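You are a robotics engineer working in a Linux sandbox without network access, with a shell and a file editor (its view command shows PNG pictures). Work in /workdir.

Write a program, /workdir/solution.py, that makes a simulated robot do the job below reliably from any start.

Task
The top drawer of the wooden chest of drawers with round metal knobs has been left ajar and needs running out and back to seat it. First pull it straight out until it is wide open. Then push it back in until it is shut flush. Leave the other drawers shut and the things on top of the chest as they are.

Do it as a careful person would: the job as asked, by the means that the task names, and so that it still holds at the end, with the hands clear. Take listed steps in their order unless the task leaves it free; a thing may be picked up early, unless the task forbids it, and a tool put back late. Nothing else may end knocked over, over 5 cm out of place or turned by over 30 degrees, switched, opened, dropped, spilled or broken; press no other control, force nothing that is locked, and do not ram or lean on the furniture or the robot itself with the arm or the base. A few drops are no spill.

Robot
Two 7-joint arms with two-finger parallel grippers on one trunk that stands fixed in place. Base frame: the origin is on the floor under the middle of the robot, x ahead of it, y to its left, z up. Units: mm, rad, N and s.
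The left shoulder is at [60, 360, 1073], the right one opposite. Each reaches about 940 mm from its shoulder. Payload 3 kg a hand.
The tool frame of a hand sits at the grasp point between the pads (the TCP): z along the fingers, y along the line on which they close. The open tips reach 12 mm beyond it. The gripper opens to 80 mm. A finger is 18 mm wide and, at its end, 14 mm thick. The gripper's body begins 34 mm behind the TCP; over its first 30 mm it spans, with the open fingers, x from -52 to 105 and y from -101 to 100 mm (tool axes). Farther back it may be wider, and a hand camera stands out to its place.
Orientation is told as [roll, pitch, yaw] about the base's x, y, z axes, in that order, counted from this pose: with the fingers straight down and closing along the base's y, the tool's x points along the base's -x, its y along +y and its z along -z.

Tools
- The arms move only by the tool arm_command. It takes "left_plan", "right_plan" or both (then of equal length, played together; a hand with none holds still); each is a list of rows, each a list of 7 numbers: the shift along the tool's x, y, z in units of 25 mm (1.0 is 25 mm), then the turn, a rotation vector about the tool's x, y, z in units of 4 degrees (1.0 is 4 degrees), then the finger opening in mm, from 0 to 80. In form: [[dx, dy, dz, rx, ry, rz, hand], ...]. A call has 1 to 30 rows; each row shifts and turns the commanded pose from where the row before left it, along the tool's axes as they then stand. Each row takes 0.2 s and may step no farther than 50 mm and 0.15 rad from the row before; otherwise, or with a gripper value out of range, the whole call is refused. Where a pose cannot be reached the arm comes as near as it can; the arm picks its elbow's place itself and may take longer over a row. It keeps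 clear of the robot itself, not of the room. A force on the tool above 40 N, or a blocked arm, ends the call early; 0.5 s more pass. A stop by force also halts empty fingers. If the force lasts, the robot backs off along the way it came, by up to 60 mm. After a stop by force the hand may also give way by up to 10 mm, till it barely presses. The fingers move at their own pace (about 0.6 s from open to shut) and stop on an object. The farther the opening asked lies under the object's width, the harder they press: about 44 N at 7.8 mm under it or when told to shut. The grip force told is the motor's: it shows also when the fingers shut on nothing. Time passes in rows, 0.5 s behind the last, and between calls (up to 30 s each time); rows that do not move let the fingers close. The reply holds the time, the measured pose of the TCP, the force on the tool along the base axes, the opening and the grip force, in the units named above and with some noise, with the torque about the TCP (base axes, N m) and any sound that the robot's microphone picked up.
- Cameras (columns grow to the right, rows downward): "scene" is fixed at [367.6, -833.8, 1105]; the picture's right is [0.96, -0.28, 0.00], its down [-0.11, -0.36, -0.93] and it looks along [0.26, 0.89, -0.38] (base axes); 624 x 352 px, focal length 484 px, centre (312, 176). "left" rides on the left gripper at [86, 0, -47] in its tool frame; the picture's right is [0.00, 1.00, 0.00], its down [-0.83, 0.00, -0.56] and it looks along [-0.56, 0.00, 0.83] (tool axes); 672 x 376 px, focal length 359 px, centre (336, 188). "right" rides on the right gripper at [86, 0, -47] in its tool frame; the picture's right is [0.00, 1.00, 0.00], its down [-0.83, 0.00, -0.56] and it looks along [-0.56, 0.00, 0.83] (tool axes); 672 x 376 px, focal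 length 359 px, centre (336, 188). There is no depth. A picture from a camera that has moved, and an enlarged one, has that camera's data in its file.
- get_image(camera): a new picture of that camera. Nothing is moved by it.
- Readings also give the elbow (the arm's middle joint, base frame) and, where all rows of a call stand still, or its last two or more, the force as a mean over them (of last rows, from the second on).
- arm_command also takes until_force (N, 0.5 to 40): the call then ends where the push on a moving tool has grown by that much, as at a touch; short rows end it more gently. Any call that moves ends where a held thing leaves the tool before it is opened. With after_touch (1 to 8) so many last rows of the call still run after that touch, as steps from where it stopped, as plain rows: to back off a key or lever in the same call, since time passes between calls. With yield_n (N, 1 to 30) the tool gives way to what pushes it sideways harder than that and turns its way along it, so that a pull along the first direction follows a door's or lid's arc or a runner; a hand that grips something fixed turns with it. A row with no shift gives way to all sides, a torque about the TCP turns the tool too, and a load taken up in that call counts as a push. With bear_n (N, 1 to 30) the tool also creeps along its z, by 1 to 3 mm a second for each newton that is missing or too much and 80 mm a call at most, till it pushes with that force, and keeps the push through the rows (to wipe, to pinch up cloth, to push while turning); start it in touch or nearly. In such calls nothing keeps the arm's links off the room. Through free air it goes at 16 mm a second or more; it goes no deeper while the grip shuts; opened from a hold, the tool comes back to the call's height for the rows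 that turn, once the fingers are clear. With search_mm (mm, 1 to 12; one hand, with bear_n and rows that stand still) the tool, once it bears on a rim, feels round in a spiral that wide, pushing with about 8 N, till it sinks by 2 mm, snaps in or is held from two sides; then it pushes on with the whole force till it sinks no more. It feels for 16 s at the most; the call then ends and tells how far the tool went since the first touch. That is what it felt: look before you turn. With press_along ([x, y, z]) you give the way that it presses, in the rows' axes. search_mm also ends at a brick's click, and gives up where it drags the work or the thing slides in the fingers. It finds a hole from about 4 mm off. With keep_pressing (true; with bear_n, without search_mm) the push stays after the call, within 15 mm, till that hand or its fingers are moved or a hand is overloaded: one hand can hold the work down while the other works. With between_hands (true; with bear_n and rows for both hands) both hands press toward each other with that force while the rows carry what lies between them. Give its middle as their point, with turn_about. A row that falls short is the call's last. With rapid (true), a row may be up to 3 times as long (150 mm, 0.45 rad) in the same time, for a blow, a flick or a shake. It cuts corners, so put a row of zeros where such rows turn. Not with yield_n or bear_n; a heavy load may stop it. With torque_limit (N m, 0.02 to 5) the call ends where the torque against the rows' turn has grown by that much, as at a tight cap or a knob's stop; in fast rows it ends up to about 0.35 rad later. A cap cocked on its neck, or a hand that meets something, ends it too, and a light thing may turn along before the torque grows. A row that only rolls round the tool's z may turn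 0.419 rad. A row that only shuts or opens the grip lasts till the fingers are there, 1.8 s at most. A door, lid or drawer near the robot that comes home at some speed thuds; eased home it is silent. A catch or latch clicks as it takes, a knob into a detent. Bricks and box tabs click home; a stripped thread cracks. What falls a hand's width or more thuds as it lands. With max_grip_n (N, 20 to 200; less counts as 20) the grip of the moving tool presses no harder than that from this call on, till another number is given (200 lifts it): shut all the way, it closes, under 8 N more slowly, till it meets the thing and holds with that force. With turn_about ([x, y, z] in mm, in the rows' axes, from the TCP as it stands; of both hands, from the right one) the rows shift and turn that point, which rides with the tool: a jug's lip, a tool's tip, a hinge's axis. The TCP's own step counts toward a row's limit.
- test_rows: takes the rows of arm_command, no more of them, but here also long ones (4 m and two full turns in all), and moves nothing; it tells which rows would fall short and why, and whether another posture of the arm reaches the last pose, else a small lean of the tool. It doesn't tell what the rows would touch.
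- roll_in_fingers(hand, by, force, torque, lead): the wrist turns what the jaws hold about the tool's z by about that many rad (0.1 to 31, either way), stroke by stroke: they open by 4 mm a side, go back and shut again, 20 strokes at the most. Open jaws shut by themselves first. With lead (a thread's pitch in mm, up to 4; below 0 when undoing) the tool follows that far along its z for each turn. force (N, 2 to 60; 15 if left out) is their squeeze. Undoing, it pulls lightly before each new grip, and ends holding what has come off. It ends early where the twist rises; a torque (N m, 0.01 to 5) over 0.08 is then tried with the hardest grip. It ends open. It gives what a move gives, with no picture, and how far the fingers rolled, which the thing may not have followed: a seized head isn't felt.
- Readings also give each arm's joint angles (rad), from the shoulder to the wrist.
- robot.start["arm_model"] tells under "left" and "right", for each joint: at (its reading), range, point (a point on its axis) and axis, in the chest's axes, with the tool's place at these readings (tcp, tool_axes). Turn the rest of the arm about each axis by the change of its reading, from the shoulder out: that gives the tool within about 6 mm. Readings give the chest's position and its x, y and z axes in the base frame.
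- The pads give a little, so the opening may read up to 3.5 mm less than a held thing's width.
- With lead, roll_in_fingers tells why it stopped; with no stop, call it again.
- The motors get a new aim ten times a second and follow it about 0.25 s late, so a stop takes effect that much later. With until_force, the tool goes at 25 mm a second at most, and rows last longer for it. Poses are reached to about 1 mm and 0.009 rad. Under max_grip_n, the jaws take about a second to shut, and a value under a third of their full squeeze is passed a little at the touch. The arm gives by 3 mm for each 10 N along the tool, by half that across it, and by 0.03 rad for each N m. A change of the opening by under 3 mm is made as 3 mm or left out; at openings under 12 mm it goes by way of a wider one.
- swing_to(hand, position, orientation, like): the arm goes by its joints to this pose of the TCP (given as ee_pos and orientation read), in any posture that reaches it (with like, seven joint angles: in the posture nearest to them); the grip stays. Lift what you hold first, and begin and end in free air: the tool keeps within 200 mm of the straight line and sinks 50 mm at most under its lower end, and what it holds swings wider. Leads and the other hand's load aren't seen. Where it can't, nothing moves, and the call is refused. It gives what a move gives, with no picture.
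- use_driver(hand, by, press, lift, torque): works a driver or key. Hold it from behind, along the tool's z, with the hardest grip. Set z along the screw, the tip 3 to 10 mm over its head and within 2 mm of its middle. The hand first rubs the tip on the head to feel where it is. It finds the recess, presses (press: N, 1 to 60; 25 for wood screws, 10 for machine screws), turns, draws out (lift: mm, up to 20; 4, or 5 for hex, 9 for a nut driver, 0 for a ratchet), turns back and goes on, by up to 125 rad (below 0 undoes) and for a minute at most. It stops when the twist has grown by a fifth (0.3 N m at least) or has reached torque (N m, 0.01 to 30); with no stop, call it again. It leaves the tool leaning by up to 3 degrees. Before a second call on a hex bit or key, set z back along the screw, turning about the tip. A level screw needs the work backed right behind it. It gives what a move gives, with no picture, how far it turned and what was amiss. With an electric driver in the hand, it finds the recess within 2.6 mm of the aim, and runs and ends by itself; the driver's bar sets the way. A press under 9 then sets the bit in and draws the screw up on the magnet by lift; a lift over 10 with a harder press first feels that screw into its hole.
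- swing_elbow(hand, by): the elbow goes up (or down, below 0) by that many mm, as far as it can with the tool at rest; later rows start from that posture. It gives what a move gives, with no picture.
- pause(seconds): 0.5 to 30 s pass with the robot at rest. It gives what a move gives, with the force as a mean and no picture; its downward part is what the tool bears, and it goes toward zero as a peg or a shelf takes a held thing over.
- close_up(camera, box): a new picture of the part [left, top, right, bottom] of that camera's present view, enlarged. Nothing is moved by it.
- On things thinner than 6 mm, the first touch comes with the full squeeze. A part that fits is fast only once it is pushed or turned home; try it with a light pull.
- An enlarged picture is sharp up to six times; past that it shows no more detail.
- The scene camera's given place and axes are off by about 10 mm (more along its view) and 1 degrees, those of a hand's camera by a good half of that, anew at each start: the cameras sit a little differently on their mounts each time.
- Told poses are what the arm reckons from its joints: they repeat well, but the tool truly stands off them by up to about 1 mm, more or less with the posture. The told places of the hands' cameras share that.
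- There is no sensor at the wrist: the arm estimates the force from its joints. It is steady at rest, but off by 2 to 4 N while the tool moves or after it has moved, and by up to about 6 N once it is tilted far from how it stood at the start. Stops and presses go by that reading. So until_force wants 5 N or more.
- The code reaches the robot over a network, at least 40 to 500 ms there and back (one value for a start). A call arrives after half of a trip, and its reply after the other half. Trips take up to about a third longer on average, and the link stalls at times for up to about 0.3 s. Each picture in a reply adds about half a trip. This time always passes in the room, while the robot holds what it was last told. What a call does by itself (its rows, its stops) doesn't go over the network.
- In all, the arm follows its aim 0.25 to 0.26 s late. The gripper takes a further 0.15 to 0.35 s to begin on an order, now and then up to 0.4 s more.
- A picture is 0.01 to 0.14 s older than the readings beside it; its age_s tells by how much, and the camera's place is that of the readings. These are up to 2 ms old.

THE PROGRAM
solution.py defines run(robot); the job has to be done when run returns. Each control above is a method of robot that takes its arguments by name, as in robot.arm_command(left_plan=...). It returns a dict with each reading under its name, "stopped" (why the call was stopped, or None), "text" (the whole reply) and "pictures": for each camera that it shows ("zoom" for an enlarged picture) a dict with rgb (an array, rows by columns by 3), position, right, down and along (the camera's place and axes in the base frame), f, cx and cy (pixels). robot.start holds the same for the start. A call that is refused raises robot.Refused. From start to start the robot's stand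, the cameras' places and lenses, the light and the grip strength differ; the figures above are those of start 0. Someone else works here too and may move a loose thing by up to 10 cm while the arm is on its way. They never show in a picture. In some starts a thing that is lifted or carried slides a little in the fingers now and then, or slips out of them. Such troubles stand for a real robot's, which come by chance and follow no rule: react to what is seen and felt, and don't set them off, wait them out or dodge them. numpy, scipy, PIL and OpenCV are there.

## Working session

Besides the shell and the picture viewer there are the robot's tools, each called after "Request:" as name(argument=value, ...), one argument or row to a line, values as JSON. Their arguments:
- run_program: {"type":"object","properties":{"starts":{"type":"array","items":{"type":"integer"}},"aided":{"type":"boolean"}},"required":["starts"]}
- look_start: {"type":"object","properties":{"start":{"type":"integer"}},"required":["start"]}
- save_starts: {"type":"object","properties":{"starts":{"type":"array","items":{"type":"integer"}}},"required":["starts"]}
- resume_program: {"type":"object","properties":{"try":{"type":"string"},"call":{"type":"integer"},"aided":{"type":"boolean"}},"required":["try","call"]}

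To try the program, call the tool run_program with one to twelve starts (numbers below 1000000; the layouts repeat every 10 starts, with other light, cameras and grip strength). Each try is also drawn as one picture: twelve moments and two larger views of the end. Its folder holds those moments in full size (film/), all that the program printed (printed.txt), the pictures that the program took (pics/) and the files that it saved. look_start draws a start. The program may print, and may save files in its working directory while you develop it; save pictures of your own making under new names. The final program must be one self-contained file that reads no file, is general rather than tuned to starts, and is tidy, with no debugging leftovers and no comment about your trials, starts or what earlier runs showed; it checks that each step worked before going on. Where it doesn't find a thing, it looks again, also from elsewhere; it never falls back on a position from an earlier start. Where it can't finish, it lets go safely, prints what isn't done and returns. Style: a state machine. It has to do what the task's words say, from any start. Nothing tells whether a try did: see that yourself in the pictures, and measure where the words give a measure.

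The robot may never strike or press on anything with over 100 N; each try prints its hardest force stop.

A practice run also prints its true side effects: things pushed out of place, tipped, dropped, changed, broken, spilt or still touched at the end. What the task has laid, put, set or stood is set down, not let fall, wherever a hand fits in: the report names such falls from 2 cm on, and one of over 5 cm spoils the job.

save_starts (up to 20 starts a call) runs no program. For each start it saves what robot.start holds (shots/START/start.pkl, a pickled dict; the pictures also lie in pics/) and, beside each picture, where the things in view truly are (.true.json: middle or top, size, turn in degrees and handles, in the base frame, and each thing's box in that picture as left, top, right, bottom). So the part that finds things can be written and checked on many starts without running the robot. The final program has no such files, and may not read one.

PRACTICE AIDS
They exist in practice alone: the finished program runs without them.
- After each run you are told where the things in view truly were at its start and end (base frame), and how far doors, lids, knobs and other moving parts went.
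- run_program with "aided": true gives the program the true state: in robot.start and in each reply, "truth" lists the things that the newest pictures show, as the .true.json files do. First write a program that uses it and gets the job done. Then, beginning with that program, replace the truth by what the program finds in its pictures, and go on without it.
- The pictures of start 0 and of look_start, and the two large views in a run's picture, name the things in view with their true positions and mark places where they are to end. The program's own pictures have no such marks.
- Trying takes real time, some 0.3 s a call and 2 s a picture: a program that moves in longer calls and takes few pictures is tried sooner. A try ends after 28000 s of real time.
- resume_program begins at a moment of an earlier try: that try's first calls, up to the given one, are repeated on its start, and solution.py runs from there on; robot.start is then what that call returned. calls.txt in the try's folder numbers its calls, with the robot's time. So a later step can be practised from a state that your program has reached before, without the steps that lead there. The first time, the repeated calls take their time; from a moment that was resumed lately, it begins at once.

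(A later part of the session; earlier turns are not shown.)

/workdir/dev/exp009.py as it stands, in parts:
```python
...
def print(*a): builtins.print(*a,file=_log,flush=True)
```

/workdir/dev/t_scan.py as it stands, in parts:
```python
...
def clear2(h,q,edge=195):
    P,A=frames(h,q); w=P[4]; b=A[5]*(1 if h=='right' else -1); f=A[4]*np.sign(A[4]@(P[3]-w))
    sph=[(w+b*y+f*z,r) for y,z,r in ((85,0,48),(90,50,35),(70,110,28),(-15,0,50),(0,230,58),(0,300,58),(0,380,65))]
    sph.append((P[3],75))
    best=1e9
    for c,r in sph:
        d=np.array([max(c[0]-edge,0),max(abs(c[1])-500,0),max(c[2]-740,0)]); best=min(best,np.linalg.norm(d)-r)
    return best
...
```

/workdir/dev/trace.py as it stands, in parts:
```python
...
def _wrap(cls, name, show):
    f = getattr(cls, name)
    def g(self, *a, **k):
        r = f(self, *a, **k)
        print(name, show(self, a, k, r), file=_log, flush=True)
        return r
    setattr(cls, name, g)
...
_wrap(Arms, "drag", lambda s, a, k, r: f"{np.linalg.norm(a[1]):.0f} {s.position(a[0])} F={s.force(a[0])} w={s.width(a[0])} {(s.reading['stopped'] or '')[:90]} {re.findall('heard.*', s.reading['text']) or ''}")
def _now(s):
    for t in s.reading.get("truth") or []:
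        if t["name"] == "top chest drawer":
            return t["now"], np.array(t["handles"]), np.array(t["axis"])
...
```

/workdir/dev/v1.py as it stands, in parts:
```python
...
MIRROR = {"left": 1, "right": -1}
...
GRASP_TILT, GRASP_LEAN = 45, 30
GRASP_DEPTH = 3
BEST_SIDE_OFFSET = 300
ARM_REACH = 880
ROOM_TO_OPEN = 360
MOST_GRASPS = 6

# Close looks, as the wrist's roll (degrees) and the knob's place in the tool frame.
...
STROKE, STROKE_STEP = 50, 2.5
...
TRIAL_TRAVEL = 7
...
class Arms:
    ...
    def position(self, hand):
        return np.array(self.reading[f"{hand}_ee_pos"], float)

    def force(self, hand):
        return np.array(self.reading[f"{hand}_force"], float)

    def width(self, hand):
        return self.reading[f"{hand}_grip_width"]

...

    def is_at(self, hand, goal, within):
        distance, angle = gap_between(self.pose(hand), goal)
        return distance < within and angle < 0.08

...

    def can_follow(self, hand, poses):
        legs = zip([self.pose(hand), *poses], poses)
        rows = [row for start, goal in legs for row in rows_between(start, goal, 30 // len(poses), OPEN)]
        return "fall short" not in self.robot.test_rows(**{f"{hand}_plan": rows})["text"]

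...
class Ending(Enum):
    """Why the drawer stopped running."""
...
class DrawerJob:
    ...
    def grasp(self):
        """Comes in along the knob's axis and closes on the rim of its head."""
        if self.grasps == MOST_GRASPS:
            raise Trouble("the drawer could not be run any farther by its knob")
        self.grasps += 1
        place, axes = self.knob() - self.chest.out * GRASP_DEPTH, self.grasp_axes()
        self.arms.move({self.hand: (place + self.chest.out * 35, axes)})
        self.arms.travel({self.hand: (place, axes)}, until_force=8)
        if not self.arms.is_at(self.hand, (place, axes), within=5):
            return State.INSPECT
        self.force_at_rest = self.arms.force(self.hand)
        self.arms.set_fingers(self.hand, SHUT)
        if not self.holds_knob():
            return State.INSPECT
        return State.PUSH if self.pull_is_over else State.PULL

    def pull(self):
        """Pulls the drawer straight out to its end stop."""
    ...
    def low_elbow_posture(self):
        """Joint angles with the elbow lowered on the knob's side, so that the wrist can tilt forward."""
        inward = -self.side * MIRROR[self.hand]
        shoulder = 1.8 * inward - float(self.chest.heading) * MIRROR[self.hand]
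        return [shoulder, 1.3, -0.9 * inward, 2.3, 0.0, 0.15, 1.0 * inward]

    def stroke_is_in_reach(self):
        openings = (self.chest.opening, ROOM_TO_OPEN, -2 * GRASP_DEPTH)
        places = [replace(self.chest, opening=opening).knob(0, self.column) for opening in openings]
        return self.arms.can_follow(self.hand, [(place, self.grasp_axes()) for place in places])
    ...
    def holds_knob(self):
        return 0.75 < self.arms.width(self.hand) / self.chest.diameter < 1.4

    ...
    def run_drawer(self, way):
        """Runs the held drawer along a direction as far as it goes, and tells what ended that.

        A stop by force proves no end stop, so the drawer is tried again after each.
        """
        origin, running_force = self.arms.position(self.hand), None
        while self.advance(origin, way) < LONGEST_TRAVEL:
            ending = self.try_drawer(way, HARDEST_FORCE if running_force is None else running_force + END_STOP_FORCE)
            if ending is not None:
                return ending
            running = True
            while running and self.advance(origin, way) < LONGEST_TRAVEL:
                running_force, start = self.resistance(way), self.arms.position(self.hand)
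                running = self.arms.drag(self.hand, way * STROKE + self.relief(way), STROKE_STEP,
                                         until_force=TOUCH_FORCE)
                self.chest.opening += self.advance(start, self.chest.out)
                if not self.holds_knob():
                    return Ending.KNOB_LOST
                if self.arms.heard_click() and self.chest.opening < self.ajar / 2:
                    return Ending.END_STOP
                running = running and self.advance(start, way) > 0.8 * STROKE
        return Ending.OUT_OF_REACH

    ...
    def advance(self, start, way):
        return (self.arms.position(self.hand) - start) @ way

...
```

```bash
cd /workdir && cat > dev/t_log.py <<'EOF'
import sys,re; sys.path.insert(0,'dev')
from t_scan import *
for f in sys.argv[1:]:
    print(f)
    for l in open(f):
        l=l.rstrip()
        m=re.search(r'(left|right) .*Q (\[.*?\])',l)
        if m:
            q=np.array(eval(m.group(2)))
            if re.search('open (143|193|243)',l) and 'stopped' not in l: continue
            print(l[:m.start(2)].replace(m.group(1),''),q,'clr %.0f'%clear2(m.group(1),q),l[m.end(2):][20:])
        else: print(l)
EOF
python3 dev/t_log.py runs/012_start4{0,1,2,4}/log.txt | cut -c1-170
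```

```text
runs/012_start40/log.txt
CONFIG right 1 1 30 -0.5
  swing True  [513.7 -47.5 739. ] Q  [ 1.79  1.16 -0.96  2.23 -0.42  0.13  1.42] clr 99 
  reach True
  near  [651.  -48.1 697.7] Q  [ 1.39  1.34 -0.88  1.79 -0.4   0.16  1.29] clr 175 
  open 293  [447.7 -48.4 698.3] Q  [ 1.93  1.23 -0.89  2.31 -0.32  0.13  1.49] clr 33 
  open 343  [396.6 -47.5 698.6] Q  [ 2.06  1.18 -0.87  2.39 -0.29  0.17  1.54] clr 26 
  open 393  [345.7 -47.8 698. ] Q  [ 2.17  1.12 -0.85  2.45 -0.3   0.22  1.62] clr 33 
  back  [543.8 -48.7 699.1] Q  [ 1.69  1.29 -0.91  2.1  -0.36  0.11  1.39] clr 94 
CONFIG right 1 1 45 -0.5
  swing True  [513.4 -47.4 738.1] Q  [ 1.84  1.23 -0.95  2.14 -0.33  0.38  1.2 ] clr 77 
  reach True
  near  [651.9 -48.1 698.7] Q  [ 1.46  1.43 -0.92  1.71 -0.32  0.39  1.11] clr 160 
  open 293  [447.4 -48.3 699. ] Q  [ 1.96  1.26 -0.87  2.21 -0.28  0.39  1.31] clr 14 
  open 343  [396.6 -48.8 698.7] Q  [ 2.07  1.21 -0.85  2.29 -0.27  0.43  1.36] clr 11 
  open 393  [345.6 -48.3 698.7] Q  [ 2.17  1.16 -0.82  2.35 -0.24  0.49  1.41] clr 16 
  back  [544.5 -48.3 697.7] Q  [ 1.73  1.34 -0.9   2.01 -0.3   0.36  1.21] clr 76 
CONFIG right -1 -1 30 0.0
  swing True  [ 514.2 -553.5  738.9] Q  [-1.76  1.25  0.86  2.47 -0.38 -0.21 -0.72] clr 119 
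  reach True
  near  [ 652.1 -552.1  698.5] Q  [-1.4   1.44  0.88  2.02 -0.31 -0.15 -0.67] clr 218 
  open 293  [ 448.1 -552.5  698. ] Q  [-1.91  1.33  0.74  2.53 -0.52 -0.21 -0.81] clr 53 
  open 343  [ 397.7 -553.   697.3] Q  [-2.06  1.3   0.69  2.62 -0.59 -0.17 -0.87] clr 38 
  open 393  [ 346.3 -552.9  697.9] Q  [-2.23  1.27  0.64  2.69 -0.65 -0.09 -0.94] clr 40 
  back  [ 544.7 -553.   698.9] Q  [-1.65  1.38  0.81  2.32 -0.44 -0.21 -0.7 ] clr 121 
CONFIG right -1 -1 40 0.6
  swing True  [ 514.4 -553.4  738.3] Q  [-1.81  1.29  1.03  2.41  0.53 -0.01 -1.44] clr 177 
  reach True
  near  [ 651.4 -553.1  698.2] Q  [-1.41  1.42  0.99  1.97  0.56  0.03 -1.36] clr 263 
  open 293  [ 447.3 -552.2  698.9] Q  [-1.96  1.33  0.93  2.5   0.45 -0.01 -1.54] clr 117 
  open 343  [ 396.9 -552.3  698.7] Q  [-2.08  1.27  0.89  2.58  0.48  0.04 -1.63] clr 102 
  open 393  [ 346.  -552.1  699.4] Q  [-2.2   1.19  0.84  2.66  0.44  0.11 -1.68] clr 97 
  back  [ 544.1 -553.1  697.7] Q  [-1.71  1.4   0.98  2.28  0.48 -0.03 -1.44] clr 176 
runs/012_start41/log.txt
CONFIG left 1 -1 30 -0.5
  swing True  [463.8  57.8 734.7] Q  [ 1.93  1.15 -0.96  2.36 -0.39  0.11  1.46] clr 70 
  reach True
  near  [601.7  57.7 694.6] Q  [ 1.53  1.33 -0.91  1.96 -0.38  0.1   1.34] clr 134 
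  open 293  [398.   57.2 695.4] Q  [ 2.05  1.19 -0.87  2.4  -0.33  0.14  1.57] clr 26 
  open 343  [346.5  58.  695.4] Q  [ 2.17  1.14 -0.84  2.47 -0.29  0.2   1.62] clr 30 
  open 393  [295.9  58.  695.2] Q  [ 2.29  1.08 -0.81  2.52 -0.26  0.27  1.67] clr 35 
  back  [493.5  57.  694.1] Q  [ 1.82  1.28 -0.91  2.23 -0.33  0.08  1.44] clr 56 
CONFIG left 1 -1 45 -0.5
  swing True  [463.4  57.4 734.7] Q  [ 1.92  1.15 -0.92  2.25 -0.45  0.4   1.36] clr 60 
  reach True
  near  [602.2  58.6 695.1] Q  [ 1.55  1.35 -0.89  1.87 -0.44  0.36  1.25] clr 127 
  open 293  [397.3  57.9 694.8] Q  [ 2.02  1.18 -0.83  2.29 -0.39  0.43  1.45] clr 18 
  open 343  [346.9  57.4 694.7] Q  [ 2.12  1.12 -0.79  2.35 -0.37  0.49  1.5 ] clr 23 
  open 393  [307.7  57.7 694.6] Q  [ 2.19  1.07 -0.76  2.39 -0.35  0.54  1.54] clr 27 
  back  [493.6  58.9 694.9] Q  [ 1.81  1.27 -0.87  2.13 -0.42  0.37  1.36] clr 50 
CONFIG right -1 -1 50 0.0
  swing True  [ 463.9 -449.3  734.9] Q  [-1.94  1.46  0.86  2.67 -0.14 -0.16 -0.93] clr 82 
  reach True
  near  [ 600.8 -448.6  695.1] Q  [-1.57  1.63  0.95  2.24 -0.1  -0.13 -0.84] clr 169 
  open 293  [ 397.3 -450.   694.7] Q  [-2.11  1.47  0.68  2.7  -0.28 -0.08 -1.03] clr 26 
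  open 343  [ 345.9 -449.3  694.4] Q  [-2.25  1.39  0.6   2.78 -0.33 -0.   -1.1 ] clr 29 
  open 393  [ 295.  -449.9  694.2] Q  [-2.4   1.29  0.54  2.83 -0.33  0.1  -1.21] clr 37 
  back  [ 494.  -449.2  695.9] Q  [-1.85  1.57  0.82  2.52 -0.2  -0.15 -0.92] clr 75 
CONFIG right -1 -1 50 0.8
  swing True  [ 463.7 -449.2  734.8] Q  [-1.95  1.48  1.03  2.62  0.71 -0.14 -1.66] clr 142 
  reach True
  near  [ 600.4 -448.7  694.4] Q  [-1.53  1.59  1.08  2.17  0.82 -0.1  -1.65] clr 214 
  open 293  [ 396.4 -449.9  695.1] Q  [-2.07  1.44  0.88  2.66  0.7  -0.05 -1.81] clr 84 
  open 343  [ 346.  -450.4  695. ] Q  [-2.17  1.33  0.8   2.75  0.66  0.03 -1.85] clr 72 
  open 393  [ 294.7 -450.1  695.1] Q  [-2.25  1.19  0.73  2.81  0.67  0.14 -1.93] clr 75 
  back  [ 493.8 -449.2  694.7] Q  [-1.84  1.58  0.99  2.46  0.7  -0.14 -1.69] clr 138 
runs/012_start42/log.txt
CONFIG right 1 1 30 -0.5
  swing True  [ 514.1 -100.2  740.7] Q  [ 1.8   1.2  -1.    2.35 -0.4  -0.01  1.4 ] clr 99 
  reach True
  near  [ 651.2 -100.5  700.1] Q  [ 1.4   1.36 -0.93  1.91 -0.38  0.03  1.29] clr 177 
  open 293  [447.4 -99.6 699.6] Q  [ 1.95  1.26 -0.92  2.42 -0.33 -0.01  1.52] clr 37 
  open 343  [396.6 -99.7 699.3] Q  [ 2.08  1.22 -0.89  2.51 -0.29  0.03  1.56] clr 29 
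  open 393  [346.  -99.1 698.8] Q  [ 2.21  1.16 -0.85  2.58 -0.25  0.09  1.61] clr 33 
  back  [ 543.8 -100.1  700.1] Q  [ 1.7   1.32 -0.95  2.21 -0.4  -0.03  1.44] clr 98 
CONFIG right 1 1 45 -0.5
  swing True  [ 514.4 -100.1  740.2] Q  [ 1.82  1.22 -0.98  2.27 -0.48  0.26  1.33] clr 91 
  reach True
  near  [ 651.1 -101.8  699.5] Q  [ 1.43  1.39 -0.93  1.83 -0.45  0.28  1.2 ] clr 169 
  open 293  [ 446.5 -100.   700.5] Q  [ 1.94  1.24 -0.89  2.33 -0.41  0.29  1.41] clr 29 
  open 343  [395.7 -99.4 700.7] Q  [ 2.06  1.18 -0.85  2.41 -0.38  0.33  1.46] clr 25 
  open 393  [344.9 -99.2 700.6] Q  [ 2.15  1.11 -0.81  2.47 -0.38  0.4   1.52] clr 32 
  back  [ 544.5 -101.3  700.9] Q  [ 1.71  1.32 -0.93  2.13 -0.44  0.26  1.32] clr 89 
CONFIG right -1 -1 30 0.0
  swing True  [ 512.7 -605.5  740.5] Q  [-1.84  1.26  0.95  2.4  -0.04 -0.07 -1.04] clr 157 
  reach True
  near  [ 650.  -604.5  699.1] Q  [-1.44  1.42  0.92  1.96 -0.   -0.02 -0.96] clr 244 
  open 293  [ 446.5 -605.8  700.1] Q  [-1.98  1.31  0.85  2.47 -0.16 -0.05 -1.12] clr 101 
  open 343  [ 395.9 -605.8  699.9] Q  [-2.12  1.27  0.81  2.55 -0.2  -0.01 -1.17] clr 87 
  open 393  [ 345.1 -605.4  700.3] Q  [-2.27  1.23  0.78  2.62 -0.24  0.05 -1.23] clr 88 
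  back  [ 543.2 -605.6  699.5] Q  [-1.72  1.37  0.89  2.26 -0.13 -0.08 -1.  ] clr 155 
CONFIG right -1 -1 40 0.6
  swing True  [ 513.3 -605.5  739.8] Q  [-1.81  1.21  1.    2.32  0.55  0.14 -1.43] clr 197 
  reach True
  near  [ 649.8 -604.7  700.2] Q  [-1.42  1.37  0.94  1.89  0.52  0.16 -1.3 ] clr 273 
  open 293  [ 445.8 -605.1  700.8] Q  [-1.94  1.24  0.91  2.4   0.49  0.15 -1.54] clr 145 
  open 343  [ 395.7 -605.6  700.5] Q  [-2.06  1.19  0.88  2.48  0.46  0.2  -1.59] clr 131 
  open 393  [ 344.2 -605.3  700.8] Q  [-2.17  1.12  0.84  2.55  0.43  0.26 -1.63] clr 128 
  back  [ 543.7 -605.   699.1] Q  [-1.7   1.32  0.94  2.18  0.52  0.13 -1.43] clr 197 
runs/012_start44/log.txt
CONFIG left 1 -1 30 -0.5
  swing True  [464.5 335.8 740. ] Q  [ 1.49  1.   -0.93  2.56 -0.31  0.27  1.58] clr 109 
  reach True
  near  [560.5 432.9 700.8] Q  [ 1.11  1.24 -0.91  2.3  -0.33  0.09  1.48] clr 158 
  open 293  [416.3 289.  700.2] Q  [ 1.58  1.03 -0.8   2.56 -0.25  0.32  1.71] clr 58 
  open 343  [379.6 253.1 700.3] Q  [ 1.68  0.96 -0.76  2.57 -0.21  0.41  1.76] clr 50 
  open 393  [343.2 217.7 699.9] Q  [ 1.8   0.94 -0.73  2.57 -0.08  0.5   1.75] clr 47 
  back  [485.  357.8 700. ] Q  [ 1.39  1.17 -0.86  2.47 -0.18  0.18  1.51] clr 93 
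CONFIG left 1 -1 45 -0.5
  swing True  [463.4 335.7 739.5] Q  [ 1.42  0.98 -0.86  2.44 -0.41  0.56  1.49] clr 118 
  reach True
  near  [560.7 433.4 700.6] Q  [ 1.08  1.22 -0.87  2.19 -0.44  0.38  1.4 ] clr 177 
  open 293  [416.6 288.6 701.4] Q  [ 1.49  1.   -0.73  2.43 -0.33  0.61  1.58] clr 66 
  open 343  [380.9 253.4 701.7] Q  [ 1.56  0.94 -0.68  2.44 -0.29  0.69  1.62] clr 52 
  open 393  [344.8 217.2 701.6] Q  [ 1.62  0.9  -0.62  2.43 -0.24  0.78  1.67] clr 48 
  back  [484.8 357.6 700.6] Q  [ 1.31  1.11 -0.81  2.35 -0.39  0.48  1.49] clr 112 
CONFIG left 1 -1 20 -0.3
  swing True  [464.1 336.2 740.2] Q  [ 1.54  1.06 -0.93  2.64 -0.07  0.05  1.52] clr 89 
  reach True
  near  [561.1 432.7 699.9] Q  [ 1.1   1.26 -0.89  2.36 -0.12 -0.1   1.4 ] clr 145 
  open 293  [416.4 288.7 700.7] Q  [ 1.65  1.08 -0.8   2.63  0.01  0.12  1.63] clr 40 
  open 343  [380.  253.4 700.9] Q  [ 1.78  1.03 -0.78  2.65  0.05  0.22  1.69] clr 36 
  open 393  [343.7 216.5 700.8] Q  [ 1.91  0.99 -0.76  2.65  0.13  0.33  1.72] clr 39 
  back  [485.3 357.9 701.5] Q  [ 1.4   1.19 -0.84  2.54  0.03 -0.03  1.45] clr 75 
```

```bash
cd /workdir && cp dev/v1.py dev/v2.py && python3 - <<'EOF'
p='dev/v2.py'; s=open(p).read()
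s=s.replace('''        """Joint angles with the elbow lowered on the knob's side, so that the wrist can tilt forward."""
        inward = -self.side * MIRROR[self.hand]
        shoulder = 1.8 * inward - float(self.chest.heading) * MIRROR[self.hand]
        return [shoulder, 1.3, -0.9 * inward, 2.3, 0.0, 0.15, 1.0 * inward]
''','''        """Joint angles with the elbow lowered on the knob's side, so that the wrist can tilt forward.

        The forearm is rolled so that its bulge passes over the robot's stand.
        """
        inward = -self.side * MIRROR[self.hand]
        shoulder = 1.8 * inward - float(self.chest.heading) * MIRROR[self.hand]
        return [shoulder, 1.2, -0.95 * inward, 2.3, -0.55 * inward, 0.15, 1.42 * inward]
''')
s=s.replace("GRASP_DEPTH = 3","GRASP_DEPTH = 5")
s=s.replace('''    def is_at(self, hand, goal, within):''','''    def met_own_body(self):
        return "robot's body" in (self.reading["stopped"] or "")

    def is_at(self, hand, goal, within):''')
s=s.replace('''    def can_follow(self, hand, poses):''','''    def lift_elbow(self, hand):
        self.reading = self.robot.swing_elbow(hand=hand, by=ELBOW_LIFT)

    def can_follow(self, hand, poses):''')
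s=s.replace('''                running = running and self.advance(start, way) > 0.8 * STROKE
''','''                if self.arms.met_own_body():
                    self.arms.lift_elbow(self.hand)
                running = running and self.advance(start, way) > 0.8 * STROKE
''')
s=s.replace('''            if not self.holds_knob():
                return Ending.KNOB_LOST
            if self.advance(start, way) > TRIAL_TRAVEL:''','''            if not self.holds_knob():
                return Ending.KNOB_LOST
            if self.arms.met_own_body():
                break
            if self.advance(start, way) > TRIAL_TRAVEL:''')
s=s.replace("ROOM_TO_OPEN = 360\n","ROOM_TO_OPEN = 360\nELBOW_LIFT = 50\n")
open(p,'w').write(s)
t=open('dev/trace.py').read()
t=t.replace("def _now(s):","""_wrap(Arms, "lift_elbow", lambda s, a, k, r: f"{s.position(a[0])} F={s.force(a[0])} w={s.width(a[0])} q={s.reading[a[0]+'_joint angles']} {s.reading['text'][:300]}")
def _now(s):""")
open('dev/trace.py','w').write(t)
EOF
sed 's/-0.55 \* inward, 0.15, 1.42/0.3 * inward, 0.15, 0.8/' dev/v2.py | cat - dev/trace.py > solution.py; grep -n "0.3 \* inward" solution.py
```

```text
616:        return [shoulder, 1.2, -0.95 * inward, 2.3, 0.3 * inward, 0.15, 0.8 * inward]
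```

Request:
run_program(
  starts=[42,41],
  aided=true,
)

```text
start 42: the program ran to its end; ended at 127 s after 83 calls; force stops 1, the hardest at 40 N; side effects: none; picture: runs/013_start42/film.png
truly, at the start (base frame, mm): top chest drawer middle [867.0, -350.0, 679.0], slid to 50.0 (shut 0.0, open 343.0); kitchen scale middle [928.0, 30.0, 809.0], turned -90.0 degrees; index card middle [858.0, -200.0, 800.0], turned -90.0 degrees; microfibre cloth middle [915.0, -517.0, 803.0], its own corners [[782.0, -390.0, 803.0], [787.0, -640.0, 803.0], [1039.0, -638.0, 803.0], [1035.0, -389.0, 804.0]], 100% lying open; tape measure middle [927.0, -100.0, 686.0], turned 20.0 degrees
truly, at the end (base frame, mm): top chest drawer middle [917.0, -350.0, 679.0], slid to 0.0 (shut 0.0, open 343.0); kitchen scale tare button middle [842.0, -25.0, 819.0], slid to -0.0 (shut 0.0, open 2.0); index card middle [858.0, -200.0, 800.0], turned -90.0 degrees; kitchen scale middle [928.0, 30.0, 809.0], turned -90.0 degrees; tape measure middle [977.0, -100.0, 686.0], turned 20.0 degrees
truly, parts that move: top chest drawer slides from 0 (shut) to 343 (open) mm: 50 at the start, 0 to 343 on the way, 0 at the end; kitchen scale tare button slides from 0 (shut) to 2 (open) mm: -0 at the start, -0 to -0 on the way, -0 at the end; second chest drawer slides from 0 (shut) to 343 (open) mm: 0 at the start, 0 to 0 on the way, 0 at the end
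The top drawer was pulled out to its end stop, about 352 mm.
It is shut, +0.5 mm from the plane of the other drawers as measured.

start 41: the program ran to its end; ended at 150 s after 109 calls; force stops 0; side effects: none; picture: runs/013_start41/film.png
truly, at the start (base frame, mm): top chest drawer middle [817.0, -200.0, 679.0], slid to 50.0 (shut 0.0, open 343.0); tumbler middle [838.0, -600.0, 846.0], turned 0.0 degrees
truly, at the end (base frame, mm): top chest drawer middle [867.0, -200.0, 679.0], slid to 0.0 (shut 0.0, open 343.0); index card middle [808.0, -50.0, 800.0], turned -90.0 degrees; kitchen scale middle [878.0, 180.0, 809.0], turned -90.0 degrees; tumbler middle [838.0, -600.0, 846.0], turned 0.0 degrees; ink pad middle [1018.0, -120.0, 808.0], turned -90.0 degrees; microfibre cloth middle [865.0, -367.0, 803.0], its own corners [[732.0, -240.0, 803.0], [737.0, -490.0, 803.0], [989.0, -488.0, 803.0], [985.0, -239.0, 804.0]], 100% lying open
truly, parts that move: top chest drawer slides from 0 (shut) to 343 (open) mm: 50 at the start, -0 to 343 on the way, 0 at the end; kitchen scale tare button slides from 0 (shut) to 2 (open) mm: -0 at the start, -0 to -0 on the way, -0 at the end; second chest drawer slides from 0 (shut) to 343 (open) mm: 0 at the start, 0 to 0 on the way, 0 at the end; dial turns from 0 (shut) to 355 (open) degrees: 0 at the start, 0 to 0 on the way, 0 at the end
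The top drawer was pulled out to its end stop, about 346 mm.
It is shut, -0.2 mm from the plane of the other drawers as measured.
```

```bash
cd /workdir; grep -v "^drag 2 " runs/013_start42/log.txt | awk '/TRUE/{ if(p) print; p=0; next} {print; p=($1=="drag"||$1=="try_drawer")}' | cut -c1-330; echo; grep -E "lift_elbow|body|^pull|^grasp|^push" runs/013_start41/log.txt | cut -c1-400
```

```text
survey -> TAKE_STAND t=5.1 knob=[ 693.6 -100.   700.7] hd=-0.05 open=50.2 d=29.8 None None rest=[0. 0. 0.] grip=None q=None
take_stand -> SIGHT t=13.9 knob=[ 693.6 -100.   700.7] hd=-0.05 open=50.2 d=29.8 right 1 rest=[0. 0. 0.] grip=0.0 q=[1.861, 1.274, -0.918, 2.36, 0.316, -0.023, 0.82]
sight -> GRASP t=24.3 knob=[693.  -97.8 698.5] hd=-0.03 open=49.4 d=29.8 right 1 rest=[0. 0. 0.] grip=0.0 q=[1.534, 1.426, -0.918, 1.976, 0.255, 0.019, 0.775]
grasp -> PULL t=30.0 knob=[693.  -97.8 698.5] hd=-0.03 open=49.4 d=29.8 right 1 rest=[ 0.  -1.   0.7] grip=29.9 q=[1.356, 1.491, -0.927, 1.747, 0.225, 0.072, 0.744]
try_drawer limit=36.0 res=17.9 None open=57.5
drag 50 [640.4 -96.1 698.4] F=[16.6  4.9  1. ] w=34.2  
      TRUE 105.4 rel 0.6
drag 50 [589.3 -96.4 698.6] F=[16.5  4.1 -0.2] w=34.2  
      TRUE 155.2 rel 1.7
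drag 50 [538.7 -96.  698.6] F=[17.2  5.  -0.4] w=34.2  
      TRUE 204.3 rel 3.3
drag 50 [487.7 -96.  699. ] F=[16.1  6.9  0.5] w=34.2  
      TRUE 254.2 rel 4.3
drag 50 [437.3 -96.1 699. ] F=[18.2  5.8  0.2] w=34.2  
      TRUE 303.1 rel 5.7
drag 50 [405.3 -96.  698.9] F=[-5.9 -0.9  1.1] w=34.2 stopped in row 14 (right hand): the arm was blocked (hand on something outside); the comma 
      TRUE 334.7 rel 5.7
try_drawer limit=26.2 res=16.8 None open=350.9
drag 50 [395.7 -96.  699.1] F=[0.6 0.8 0.4] w=34.2 stopped in row 3 (right hand): the force on the tool passed its limit at 40 N (the reading 
      TRUE 343.0 rel 7.3
try_drawer limit=24.8 res=22.3 Ending.END_STOP open=352.1
pull -> PUSH t=79.6 knob=[390.3 -97.7 698.5] hd=-0.03 open=352.1 d=29.8 right 1 rest=[ 0.  -1.   0.7] grip=29.9 q=[2.155, 1.257, -0.84, 2.529, 0.056, 0.042, 1.312]
try_drawer limit=36.0 res=16.9 None open=344.9
drag 50 [444.1 -96.3 698.8] F=[-17.4  -3.4   0.1] w=34.0  
      TRUE 285.3 rel 16.9
drag 50 [495.2 -96.1 698.8] F=[-16.7  -4.4   1.5] w=34.0  
      TRUE 234.4 rel 16.8
drag 50 [545.7 -95.9 698.7] F=[-17.5  -3.2   0.8] w=34.0  
      TRUE 184.0 rel 16.3
drag 50 [596.7 -96.  698.7] F=[-17.5  -3.9   0.6] w=34.0  
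      TRUE 133.0 rel 16.3
drag 50 [647.7 -96.2 698.6] F=[-15.6  -4.1   2.1] w=34.0  
      TRUE 82.5 rel 16.3
drag 50 [698.3 -96.  698.9] F=[-16.7  -2.6   1.7] w=34.0  
      TRUE 31.9 rel 15.7
drag 50 [730.8 -96.  698.8] F=[-0.9  1.6 -0.5] w=34.0 stopped in row 14 (right hand): the force on the tool changed by as much as was asked; the ['heard: click']
      TRUE 0.0 rel 15.2
push -> INSPECT t=120.2 knob=[734.9 -97.8 698.5] hd=-0.03 open=7.5 d=29.8 right 1 rest=[ 0.  -1.   0.7] grip=29.7 q=[1.216, 1.445, -0.908, 1.621, -0.141, 0.117, 0.99]
inspect -> WITHDRAW t=123.1 knob=[741.9 -97.8 698.5] hd=-0.03 open=0.5 d=29.8 right 1 rest=[ 0.  -1.   0.7] grip=0.1 q=[1.391, 1.237, -0.955, 1.806, -0.159, 0.188, 0.948]
withdraw -> DONE t=126.5 knob=[741.9 -97.8 698.5] hd=-0.03 open=0.5 d=29.8 right 1 rest=[ 0.  -1.   0.7] grip=0.1 q=[0.955, 0.438, -0.469, 1.96, 0.119, 0.562, 0.456]

grasp -> PULL t=31.8 knob=[644.7  53.6 698.7] hd=0.06 open=49.9 d=30.9 left 1 rest=[-3.6  2.6  0.4] grip=40.2 q=[1.501, 1.461, -0.927, 1.826, 0.208, 0.119, 0.827]
pull -> PUSH t=77.1 knob=[348.7  53.3 698.7] hd=0.06 open=345.9 d=30.9 left 1 rest=[-3.6  2.6  0.4] grip=39.9 q=[2.238, 1.213, -0.843, 2.466, 0.075, 0.195, 1.323]
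push -> INSPECT t=143.0 knob=[693.3  53.6 698.7] hd=0.06 open=1.3 d=30.9 left 1 rest=[-3.6  2.6  0.4] grip=40.4 q=[1.332, 1.445, -0.911, 1.648, -0.045, 0.187, 0.962]
```

```bash
cd /workdir && cat dev/v2.py dev/trace.py > solution.py && cat > dev/stat.py <<'EOF'
import sys,re,glob,numpy as np
sys.path.insert(0,'dev')
from t_scan import clear2
for d in sorted(sum((glob.glob(a) for a in sys.argv[1:]),[]),key=lambda d:(d.split('_')[0],int(d.split('start')[1]))):
    L=open(d+'/log.txt').read().splitlines()
    states=[l.split()[0] for l in L if ' -> ' in l]
    g=[l for l in L if l.startswith('grasp')]
    grip=[re.search(r'grip=(\S+)',l).group(1) for l in g]
    tries=[(re.search(r'limit=(\S+) res=(\S+) (\S+) open=(\S+)',l).groups()) for l in L if l.startswith('try_drawer')]
    run=[float(t[1]) for t in tries if t[2]=='None']
    ends=[t for t in tries if t[2]!='None']
    pl=[l for l in L if l.startswith('pull')]
    clr=[round(clear2('right' if ' right ' in l else 'left',np.array(eval(l.split('q=')[1])))) for l in pl]
    stops=[re.search(r'hand\): (.{0,45})',l).group(1) for l in L if l.startswith('drag') and 'stopped' in l]
    kinds={'F40':sum('passed its' in s for s in stops),'chg':sum('changed' in s for s in stops),'blk':sum('blocked' in s for s in stops),'body':sum("robot's body" in l for l in L)}
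    print(d[5:],'grip',grip,'run %.0f..%.0f'%((min(run),max(run)) if run else (0,0)),'ends',[(e[1],e[2][7:],e[3]) for e in ends],'clr',clr,kinds,'' if len(states)==8 else states)
EOF
mv dev/stat.py dev/t_stat.py
```

```text
(no output)
```

Request:
run_program(
  starts=[50,51,52,53,54,55,56,57,58,59],
)

```text
start 50: the program ran to its end; ended at 139 s after 67 calls; force stops 0; side effects: none; picture: runs/014_start50/film.png
truly, at the start (base frame, mm): top chest drawer middle [867.0, -300.0, 679.0], slid to 50.0 (shut 0.0, open 343.0); index card middle [858.0, -150.0, 800.0], turned -90.0 degrees; microfibre cloth middle [915.0, -467.0, 803.0], its own corners [[782.0, -340.0, 803.0], [787.0, -590.0, 803.0], [1039.0, -588.0, 803.0], [1035.0, -339.0, 804.0]], 100% lying open; tape measure middle [927.0, -50.0, 686.0], turned 20.0 degrees; ink pad middle [1068.0, -220.0, 808.0], turned -90.0 degrees
truly, at the end (base frame, mm): top chest drawer middle [917.0, -300.0, 679.0], slid to 0.0 (shut 0.0, open 343.0); kitchen scale tare button middle [842.0, 25.0, 819.0], slid to -0.0 (shut 0.0, open 2.0); index card middle [858.0, -150.0, 800.0], turned -90.0 degrees; kitchen scale middle [928.0, 80.0, 809.0], turned -90.0 degrees; tape measure middle [977.0, -50.0, 686.0], turned 20.0 degrees
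truly, parts that move: top chest drawer slides from 0 (shut) to 343 (open) mm: 50 at the start, 0 to 343 on the way, 0 at the end; kitchen scale tare button slides from 0 (shut) to 2 (open) mm: -0 at the start, -0 to -0 on the way, -0 at the end; second chest drawer slides from 0 (shut) to 343 (open) mm: 0 at the start, 0 to 0 on the way, 0 at the end; dial turns from 0 (shut) to 355 (open) degrees: 0 at the start, 0 to 0 on the way, 0 at the end
The top drawer was pulled out to its end stop, about 343 mm.
It is shut, +0.1 mm from the plane of the other drawers as measured.

start 51: the program ran to its end; ended at 130 s after 82 calls; force stops 0; side effects: none; picture: runs/014_start51/film.png
truly, at the start (base frame, mm): top chest drawer middle [817.0, -200.0, 679.0], slid to 50.0 (shut 0.0, open 343.0); index card middle [808.0, -50.0, 800.0], turned -90.0 degrees; kitchen scale tare button middle [792.0, 125.0, 819.0], slid to -0.0 (shut 0.0, open 2.0); microfibre cloth middle [865.0, -367.0, 803.0], its own corners [[732.0, -240.0, 803.0], [737.0, -490.0, 803.0], [989.0, -488.0, 803.0], [985.0, -239.0, 804.0]], 100% lying open; kitchen scale middle [878.0, 180.0, 809.0], turned -90.0 degrees
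truly, at the end (base frame, mm): top chest drawer middle [867.0, -200.0, 679.0], slid to 0.0 (shut 0.0, open 343.0); index card middle [808.0, -50.0, 800.0], turned -90.0 degrees; kitchen scale tare button middle [792.0, 125.0, 819.0], slid to -0.0 (shut 0.0, open 2.0); kitchen scale middle [878.0, 180.0, 809.0], turned -90.0 degrees; tumbler middle [838.0, -600.0, 846.0], turned 0.0 degrees; ink pad middle [1018.0, -120.0, 808.0], turned -90.0 degrees; microfibre cloth middle [865.0, -367.0, 803.0], its own corners [[732.0, -240.0, 803.0], [737.0, -490.0, 803.0], [989.0, -488.0, 803.0], [985.0, -239.0, 804.0]], 100% lying open
truly, parts that move: top chest drawer slides from 0 (shut) to 343 (open) mm: 50 at the start, -0 to 343 on the way, 0 at the end; kitchen scale tare button slides from 0 (shut) to 2 (open) mm: -0 at the start, -0 to -0 on the way, -0 at the end; second chest drawer slides from 0 (shut) to 343 (open) mm: 0 at the start, 0 to 0 on the way, 0 at the end
The top drawer was pulled out to its end stop, about 344 mm.
It is shut, -1.6 mm from the plane of the other drawers as measured.

start 52: the program ran to its end; ended at 125 s after 79 calls; force stops 0; side effects: none; picture: runs/014_start52/film.png
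truly, at the start (base frame, mm): top chest drawer middle [867.0, -350.0, 679.0], slid to 50.0 (shut 0.0, open 343.0); microfibre cloth middle [915.0, -517.0, 803.0], its own corners [[782.0, -390.0, 803.0], [787.0, -640.0, 803.0], [1039.0, -638.0, 803.0], [1035.0, -389.0, 804.0]], 100% lying open; tape measure middle [927.0, -100.0, 686.0], turned 20.0 degrees
truly, at the end (base frame, mm): top chest drawer middle [917.0, -350.0, 679.0], slid to 0.0 (shut 0.0, open 343.0); kitchen scale tare button middle [842.0, -25.0, 819.0], slid to -0.0 (shut 0.0, open 2.0); index card middle [858.0, -200.0, 800.0], turned -90.0 degrees; kitchen scale middle [928.0, 30.0, 809.0], turned -90.0 degrees; tape measure middle [977.0, -100.0, 686.0], turned 20.0 degrees
truly, parts that move: top chest drawer slides from 0 (shut) to 343 (open) mm: 50 at the start, 0 to 343 on the way, 0 at the end; kitchen scale tare button slides from 0 (shut) to 2 (open) mm: -0 at the start, -0 to -0 on the way, -0 at the end; second chest drawer slides from 0 (shut) to 343 (open) mm: 0 at the start, 0 to 0 on the way, 0 at the end
The top drawer was pulled out to its end stop, about 345 mm.
It is shut, +0.9 mm from the plane of the other drawers as measured.

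start 53: the program ran to its end; ended at 151 s after 98 calls; force stops 0; side effects: none; picture: runs/014_start53/film.png
truly, at the start (base frame, mm): top chest drawer middle [867.0, -300.0, 679.0], slid to 50.0 (shut 0.0, open 343.0); kitchen scale middle [928.0, 80.0, 809.0], turned -90.0 degrees; tape measure middle [927.0, -50.0, 686.0], turned 20.0 degrees
truly, at the end (base frame, mm): top chest drawer middle [917.0, -300.0, 679.0], slid to 0.0 (shut 0.0, open 343.0); kitchen scale tare button middle [842.0, 25.0, 819.0], slid to -0.0 (shut 0.0, open 2.0); index card middle [858.0, -150.0, 800.0], turned -90.0 degrees; kitchen scale middle [928.0, 80.0, 809.0], turned -90.0 degrees; tape measure middle [977.0, -50.0, 686.0], turned 20.0 degrees
truly, parts that move: top chest drawer slides from 0 (shut) to 343 (open) mm: 50 at the start, -0 to 343 on the way, 0 at the end; kitchen scale tare button slides from 0 (shut) to 2 (open) mm: -0 at the start, -0 to -0 on the way, -0 at the end; second chest drawer slides from 0 (shut) to 343 (open) mm: 0 at the start, 0 to 0 on the way, 0 at the end
The top drawer was pulled out to its end stop, about 343 mm.
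It is shut, -0.3 mm from the plane of the other drawers as measured.

start 54: the program ran to its end; ended at 133 s after 78 calls; force stops 0; side effects: none; picture: runs/014_start54/film.png
truly, at the start (base frame, mm): top chest drawer middle [896.0, 401.0, 679.0], slid to 50.0 (shut 0.0, open 343.0); kitchen scale middle [670.0, 713.0, 809.0], turned -45.0 degrees; index card middle [784.0, 500.0, 800.0], turned -45.0 degrees
truly, at the end (base frame, mm): top chest drawer middle [931.0, 436.0, 679.0], slid to 0.0 (shut 0.0, open 343.0); index card middle [784.0, 500.0, 800.0], turned -45.0 degrees; kitchen scale middle [670.0, 713.0, 809.0], turned -45.0 degrees; ink pad middle [981.0, 599.0, 808.0], turned -45.0 degrees
truly, parts that move: top chest drawer slides from 0 (shut) to 343 (open) mm: 50 at the start, 0 to 343 on the way, 0 at the end; kitchen scale tare button slides from 0 (shut) to 2 (open) mm: -0 at the start, -0 to -0 on the way, -0 at the end; second chest drawer slides from 0 (shut) to 343 (open) mm: 0 at the start, 0 to 0 on the way, 0 at the end; dial turns from 0 (shut) to 355 (open) degrees: 0 at the start, 0 to 0 on the way, 0 at the end
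The top drawer was pulled out to its end stop, about 345 mm.
It is shut, -1.1 mm from the plane of the other drawers as measured.

start 55: the program ran to its end; ended at 117 s after 70 calls; force stops 0; side effects: none; picture: runs/014_start55/film.png
truly, at the start (base frame, mm): top chest drawer middle [867.0, -350.0, 679.0], slid to 50.0 (shut 0.0, open 343.0); index card middle [858.0, -200.0, 800.0], turned -90.0 degrees; kitchen scale middle [928.0, 30.0, 809.0], turned -90.0 degrees; microfibre cloth middle [915.0, -517.0, 803.0], its own corners [[782.0, -390.0, 803.0], [787.0, -640.0, 803.0], [1039.0, -638.0, 803.0], [1035.0, -389.0, 804.0]], 100% lying open
truly, at the end (base frame, mm): top chest drawer middle [917.0, -350.0, 679.0], slid to 0.0 (shut 0.0, open 343.0); kitchen scale tare button middle [842.0, -25.0, 819.0], slid to -0.0 (shut 0.0, open 2.0); index card middle [858.0, -200.0, 800.0], turned -90.0 degrees; kitchen scale middle [928.0, 30.0, 809.0], turned -90.0 degrees; tape measure middle [977.0, -100.0, 686.0], turned 20.0 degrees
truly, parts that move: top chest drawer slides from 0 (shut) to 343 (open) mm: 50 at the start, 0 to 343 on the way, 0 at the end; kitchen scale tare button slides from 0 (shut) to 2 (open) mm: -0 at the start, -0 to -0 on the way, -0 at the end; second chest drawer slides from 0 (shut) to 343 (open) mm: 0 at the start, 0 to 0 on the way, 0 at the end; dial turns from 0 (shut) to 355 (open) degrees: 0 at the start, 0 to 0 on the way, 0 at the end
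The top drawer was pulled out to its end stop, about 345 mm.
It is shut, +0.1 mm from the plane of the other drawers as measured.

start 56: the program ran to its end; ended at 127 s after 71 calls; force stops 0; side effects: none; picture: runs/014_start56/film.png
truly, at the start (base frame, mm): top chest drawer middle [867.0, -300.0, 679.0], slid to 50.0 (shut 0.0, open 343.0); kitchen scale middle [928.0, 80.0, 809.0], turned -90.0 degrees; index card middle [858.0, -150.0, 800.0], turned -90.0 degrees
truly, at the end (base frame, mm): top chest drawer middle [917.0, -300.0, 679.0], slid to 0.0 (shut 0.0, open 343.0); kitchen scale tare button middle [842.0, 25.0, 819.0], slid to -0.0 (shut 0.0, open 2.0); index card middle [858.0, -150.0, 800.0], turned -90.0 degrees; kitchen scale middle [928.0, 80.0, 809.0], turned -90.0 degrees; tape measure middle [977.0, -50.0, 686.0], turned 20.0 degrees
truly, parts that move: top chest drawer slides from 0 (shut) to 343 (open) mm: 50 at the start, 0 to 343 on the way, 0 at the end; kitchen scale tare button slides from 0 (shut) to 2 (open) mm: -0 at the start, -0 to -0 on the way, -0 at the end; second chest drawer slides from 0 (shut) to 343 (open) mm: 0 at the start, 0 to 0 on the way, 0 at the end; dial turns from 0 (shut) to 355 (open) degrees: 0 at the start, 0 to 0 on the way, 0 at the end
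The top drawer was pulled out to its end stop, about 346 mm.
It is shut, -0.7 mm from the plane of the other drawers as measured.

start 57: the program ran to its end; ended at 121 s after 73 calls; force stops 0; side effects: none; picture: runs/014_start57/film.png
truly, at the start (base frame, mm): top chest drawer middle [817.0, -200.0, 679.0], slid to 50.0 (shut 0.0, open 343.0); index card middle [808.0, -50.0, 800.0], turned -90.0 degrees; microfibre cloth middle [865.0, -367.0, 803.0], its own corners [[732.0, -240.0, 803.0], [737.0, -490.0, 803.0], [989.0, -488.0, 803.0], [985.0, -239.0, 804.0]], 100% lying open; kitchen scale middle [878.0, 180.0, 809.0], turned -90.0 degrees; tape measure middle [877.0, 50.0, 686.0], turned 20.0 degrees; ink pad middle [1018.0, -120.0, 808.0], turned -90.0 degrees
truly, at the end (base frame, mm): top chest drawer middle [867.0, -200.0, 679.0], slid to 0.0 (shut 0.0, open 343.0); index card middle [808.0, -50.0, 800.0], turned -90.0 degrees; kitchen scale middle [878.0, 180.0, 809.0], turned -90.0 degrees; tumbler middle [838.0, -600.0, 846.0], turned 0.0 degrees; ink pad middle [1018.0, -120.0, 808.0], turned -90.0 degrees; microfibre cloth middle [865.0, -367.0, 803.0], its own corners [[732.0, -240.0, 803.0], [737.0, -490.0, 803.0], [989.0, -488.0, 803.0], [985.0, -239.0, 804.0]], 100% lying open
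truly, parts that move: top chest drawer slides from 0 (shut) to 343 (open) mm: 50 at the start, 0 to 343 on the way, 0 at the end; kitchen scale tare button slides from 0 (shut) to 2 (open) mm: -0 at the start, -0 to -0 on the way, -0 at the end; second chest drawer slides from 0 (shut) to 343 (open) mm: 0 at the start, 0 to 0 on the way, 0 at the end; dial turns from 0 (shut) to 355 (open) degrees: 0 at the start, 0 to 0 on the way, 0 at the end
The top drawer was pulled out to its end stop, about 348 mm.
It is shut, -0.1 mm from the plane of the other drawers as measured.

start 58: the program ran to its end; ended at 121 s after 67 calls; force stops 0; side effects: none; picture: runs/014_start58/film.png
truly, at the start (base frame, mm): top chest drawer middle [867.0, -350.0, 679.0], slid to 50.0 (shut 0.0, open 343.0); kitchen scale middle [928.0, 30.0, 809.0], turned -90.0 degrees
truly, at the end (base frame, mm): top chest drawer middle [917.0, -350.0, 679.0], slid to 0.0 (shut 0.0, open 343.0); kitchen scale tare button middle [842.0, -25.0, 819.0], slid to -0.0 (shut 0.0, open 2.0); index card middle [858.0, -200.0, 800.0], turned -90.0 degrees; kitchen scale middle [928.0, 30.0, 809.0], turned -90.0 degrees; tape measure middle [977.0, -100.0, 686.0], turned 20.0 degrees
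truly, parts that move: top chest drawer slides from 0 (shut) to 343 (open) mm: 50 at the start, 0 to 343 on the way, 0 at the end; kitchen scale tare button slides from 0 (shut) to 2 (open) mm: -0 at the start, -0 to -0 on the way, -0 at the end; second chest drawer slides from 0 (shut) to 343 (open) mm: 0 at the start, 0 to 0 on the way, 0 at the end; dial turns from 0 (shut) to 355 (open) degrees: 0 at the start, 0 to 0 on the way, 0 at the end
The top drawer was pulled out to its end stop, about 344 mm.
It is shut, +0.1 mm from the plane of the other drawers as measured.

start 59: the program ran to its end; ended at 130 s after 67 calls; force stops 0; side effects: none; picture: runs/014_start59/film.png
truly, at the start (base frame, mm): top chest drawer middle [867.0, -300.0, 679.0], slid to 50.0 (shut 0.0, open 343.0); kitchen scale middle [928.0, 80.0, 809.0], turned -90.0 degrees
truly, at the end (base frame, mm): top chest drawer middle [917.0, -300.0, 679.0], slid to 0.0 (shut 0.0, open 343.0); kitchen scale tare button middle [842.0, 25.0, 819.0], slid to -0.0 (shut 0.0, open 2.0); index card middle [858.0, -150.0, 800.0], turned -90.0 degrees; kitchen scale middle [928.0, 80.0, 809.0], turned -90.0 degrees; tape measure middle [977.0, -50.0, 686.0], turned 20.0 degrees
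truly, parts that move: top chest drawer slides from 0 (shut) to 343 (open) mm: 50 at the start, -0 to 343 on the way, 0 at the end; kitchen scale tare button slides from 0 (shut) to 2 (open) mm: -0 at the start, -0 to -0 on the way, -0 at the end; second chest drawer slides from 0 (shut) to 343 (open) mm: 0 at the start, 0 to 0 on the way, 0 at the end
The top drawer was pulled out to its end stop, about 343 mm.
It is shut, +1.1 mm from the plane of the other drawers as measured.
```

```bash
cd /workdir && python3 dev/t_stat.py 'runs/014_*' 'runs/010_*' | cut -c1-220
```

```text
010_start40 grip ['38.4'] run 14..15 ends [('23.9', 'END_STOP', '345.8')] clr [-2] {'F40': 0, 'chg': 2, 'blk': 0, 'body': 0} 
010_start41 grip ['40.0'] run 13..17 ends [('30.3', 'END_STOP', '345.1')] clr [8] {'F40': 0, 'chg': 6, 'blk': 0, 'body': 0} 
010_start42 grip ['29.5'] run 16..17 ends [('20.8', 'END_STOP', '351.7')] clr [2] {'F40': 0, 'chg': 2, 'blk': 2, 'body': 0} 
010_start44 grip ['37.0'] run 17..20 ends [('31.6', 'END_STOP', '344.9')] clr [18] {'F40': 0, 'chg': 5, 'blk': 0, 'body': 0} 
014_start50 grip ['34.9'] run 14..16 ends [('23.6', 'END_STOP', '343.4')] clr [30] {'F40': 0, 'chg': 2, 'blk': 0, 'body': 0} 
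014_start51 grip ['24.4'] run 14..15 ends [('22.1', 'END_STOP', '344.5')] clr [37] {'F40': 0, 'chg': 3, 'blk': 0, 'body': 0} 
014_start52 grip ['40.6'] run 16..16 ends [('29.2', 'END_STOP', '344.9')] clr [30] {'F40': 0, 'chg': 3, 'blk': 0, 'body': 0} 
014_start53 grip ['42.8'] run 14..16 ends [('28.5', 'END_STOP', '343.4')] clr [27] {'F40': 0, 'chg': 5, 'blk': 0, 'body': 0} 
014_start54 grip ['24.4'] run 14..19 ends [('22.0', 'END_STOP', '344.6')] clr [51] {'F40': 0, 'chg': 3, 'blk': 0, 'body': 0} 
014_start55 grip ['37.9'] run 16..17 ends [('29.4', 'END_STOP', '345.4')] clr [32] {'F40': 0, 'chg': 2, 'blk': 0, 'body': 0} 
014_start56 grip ['20.0'] run 15..18 ends [('13.7', 'END_STOP', '346.1')] clr [30] {'F40': 0, 'chg': 2, 'blk': 0, 'body': 0} 
014_start57 grip ['23.4'] run 16..16 ends [('20.5', 'END_STOP', '348.3')] clr [38] {'F40': 0, 'chg': 2, 'blk': 0, 'body': 0} 
014_start58 grip ['36.1'] run 14..16 ends [('27.3', 'END_STOP', '343.9')] clr [30] {'F40': 0, 'chg': 2, 'blk': 0, 'body': 0} 
014_start59 grip ['36.6'] run 14..16 ends [('24.6', 'END_STOP', '343.4')] clr [30] {'F40': 0, 'chg': 2, 'blk': 0, 'body': 0} 
```

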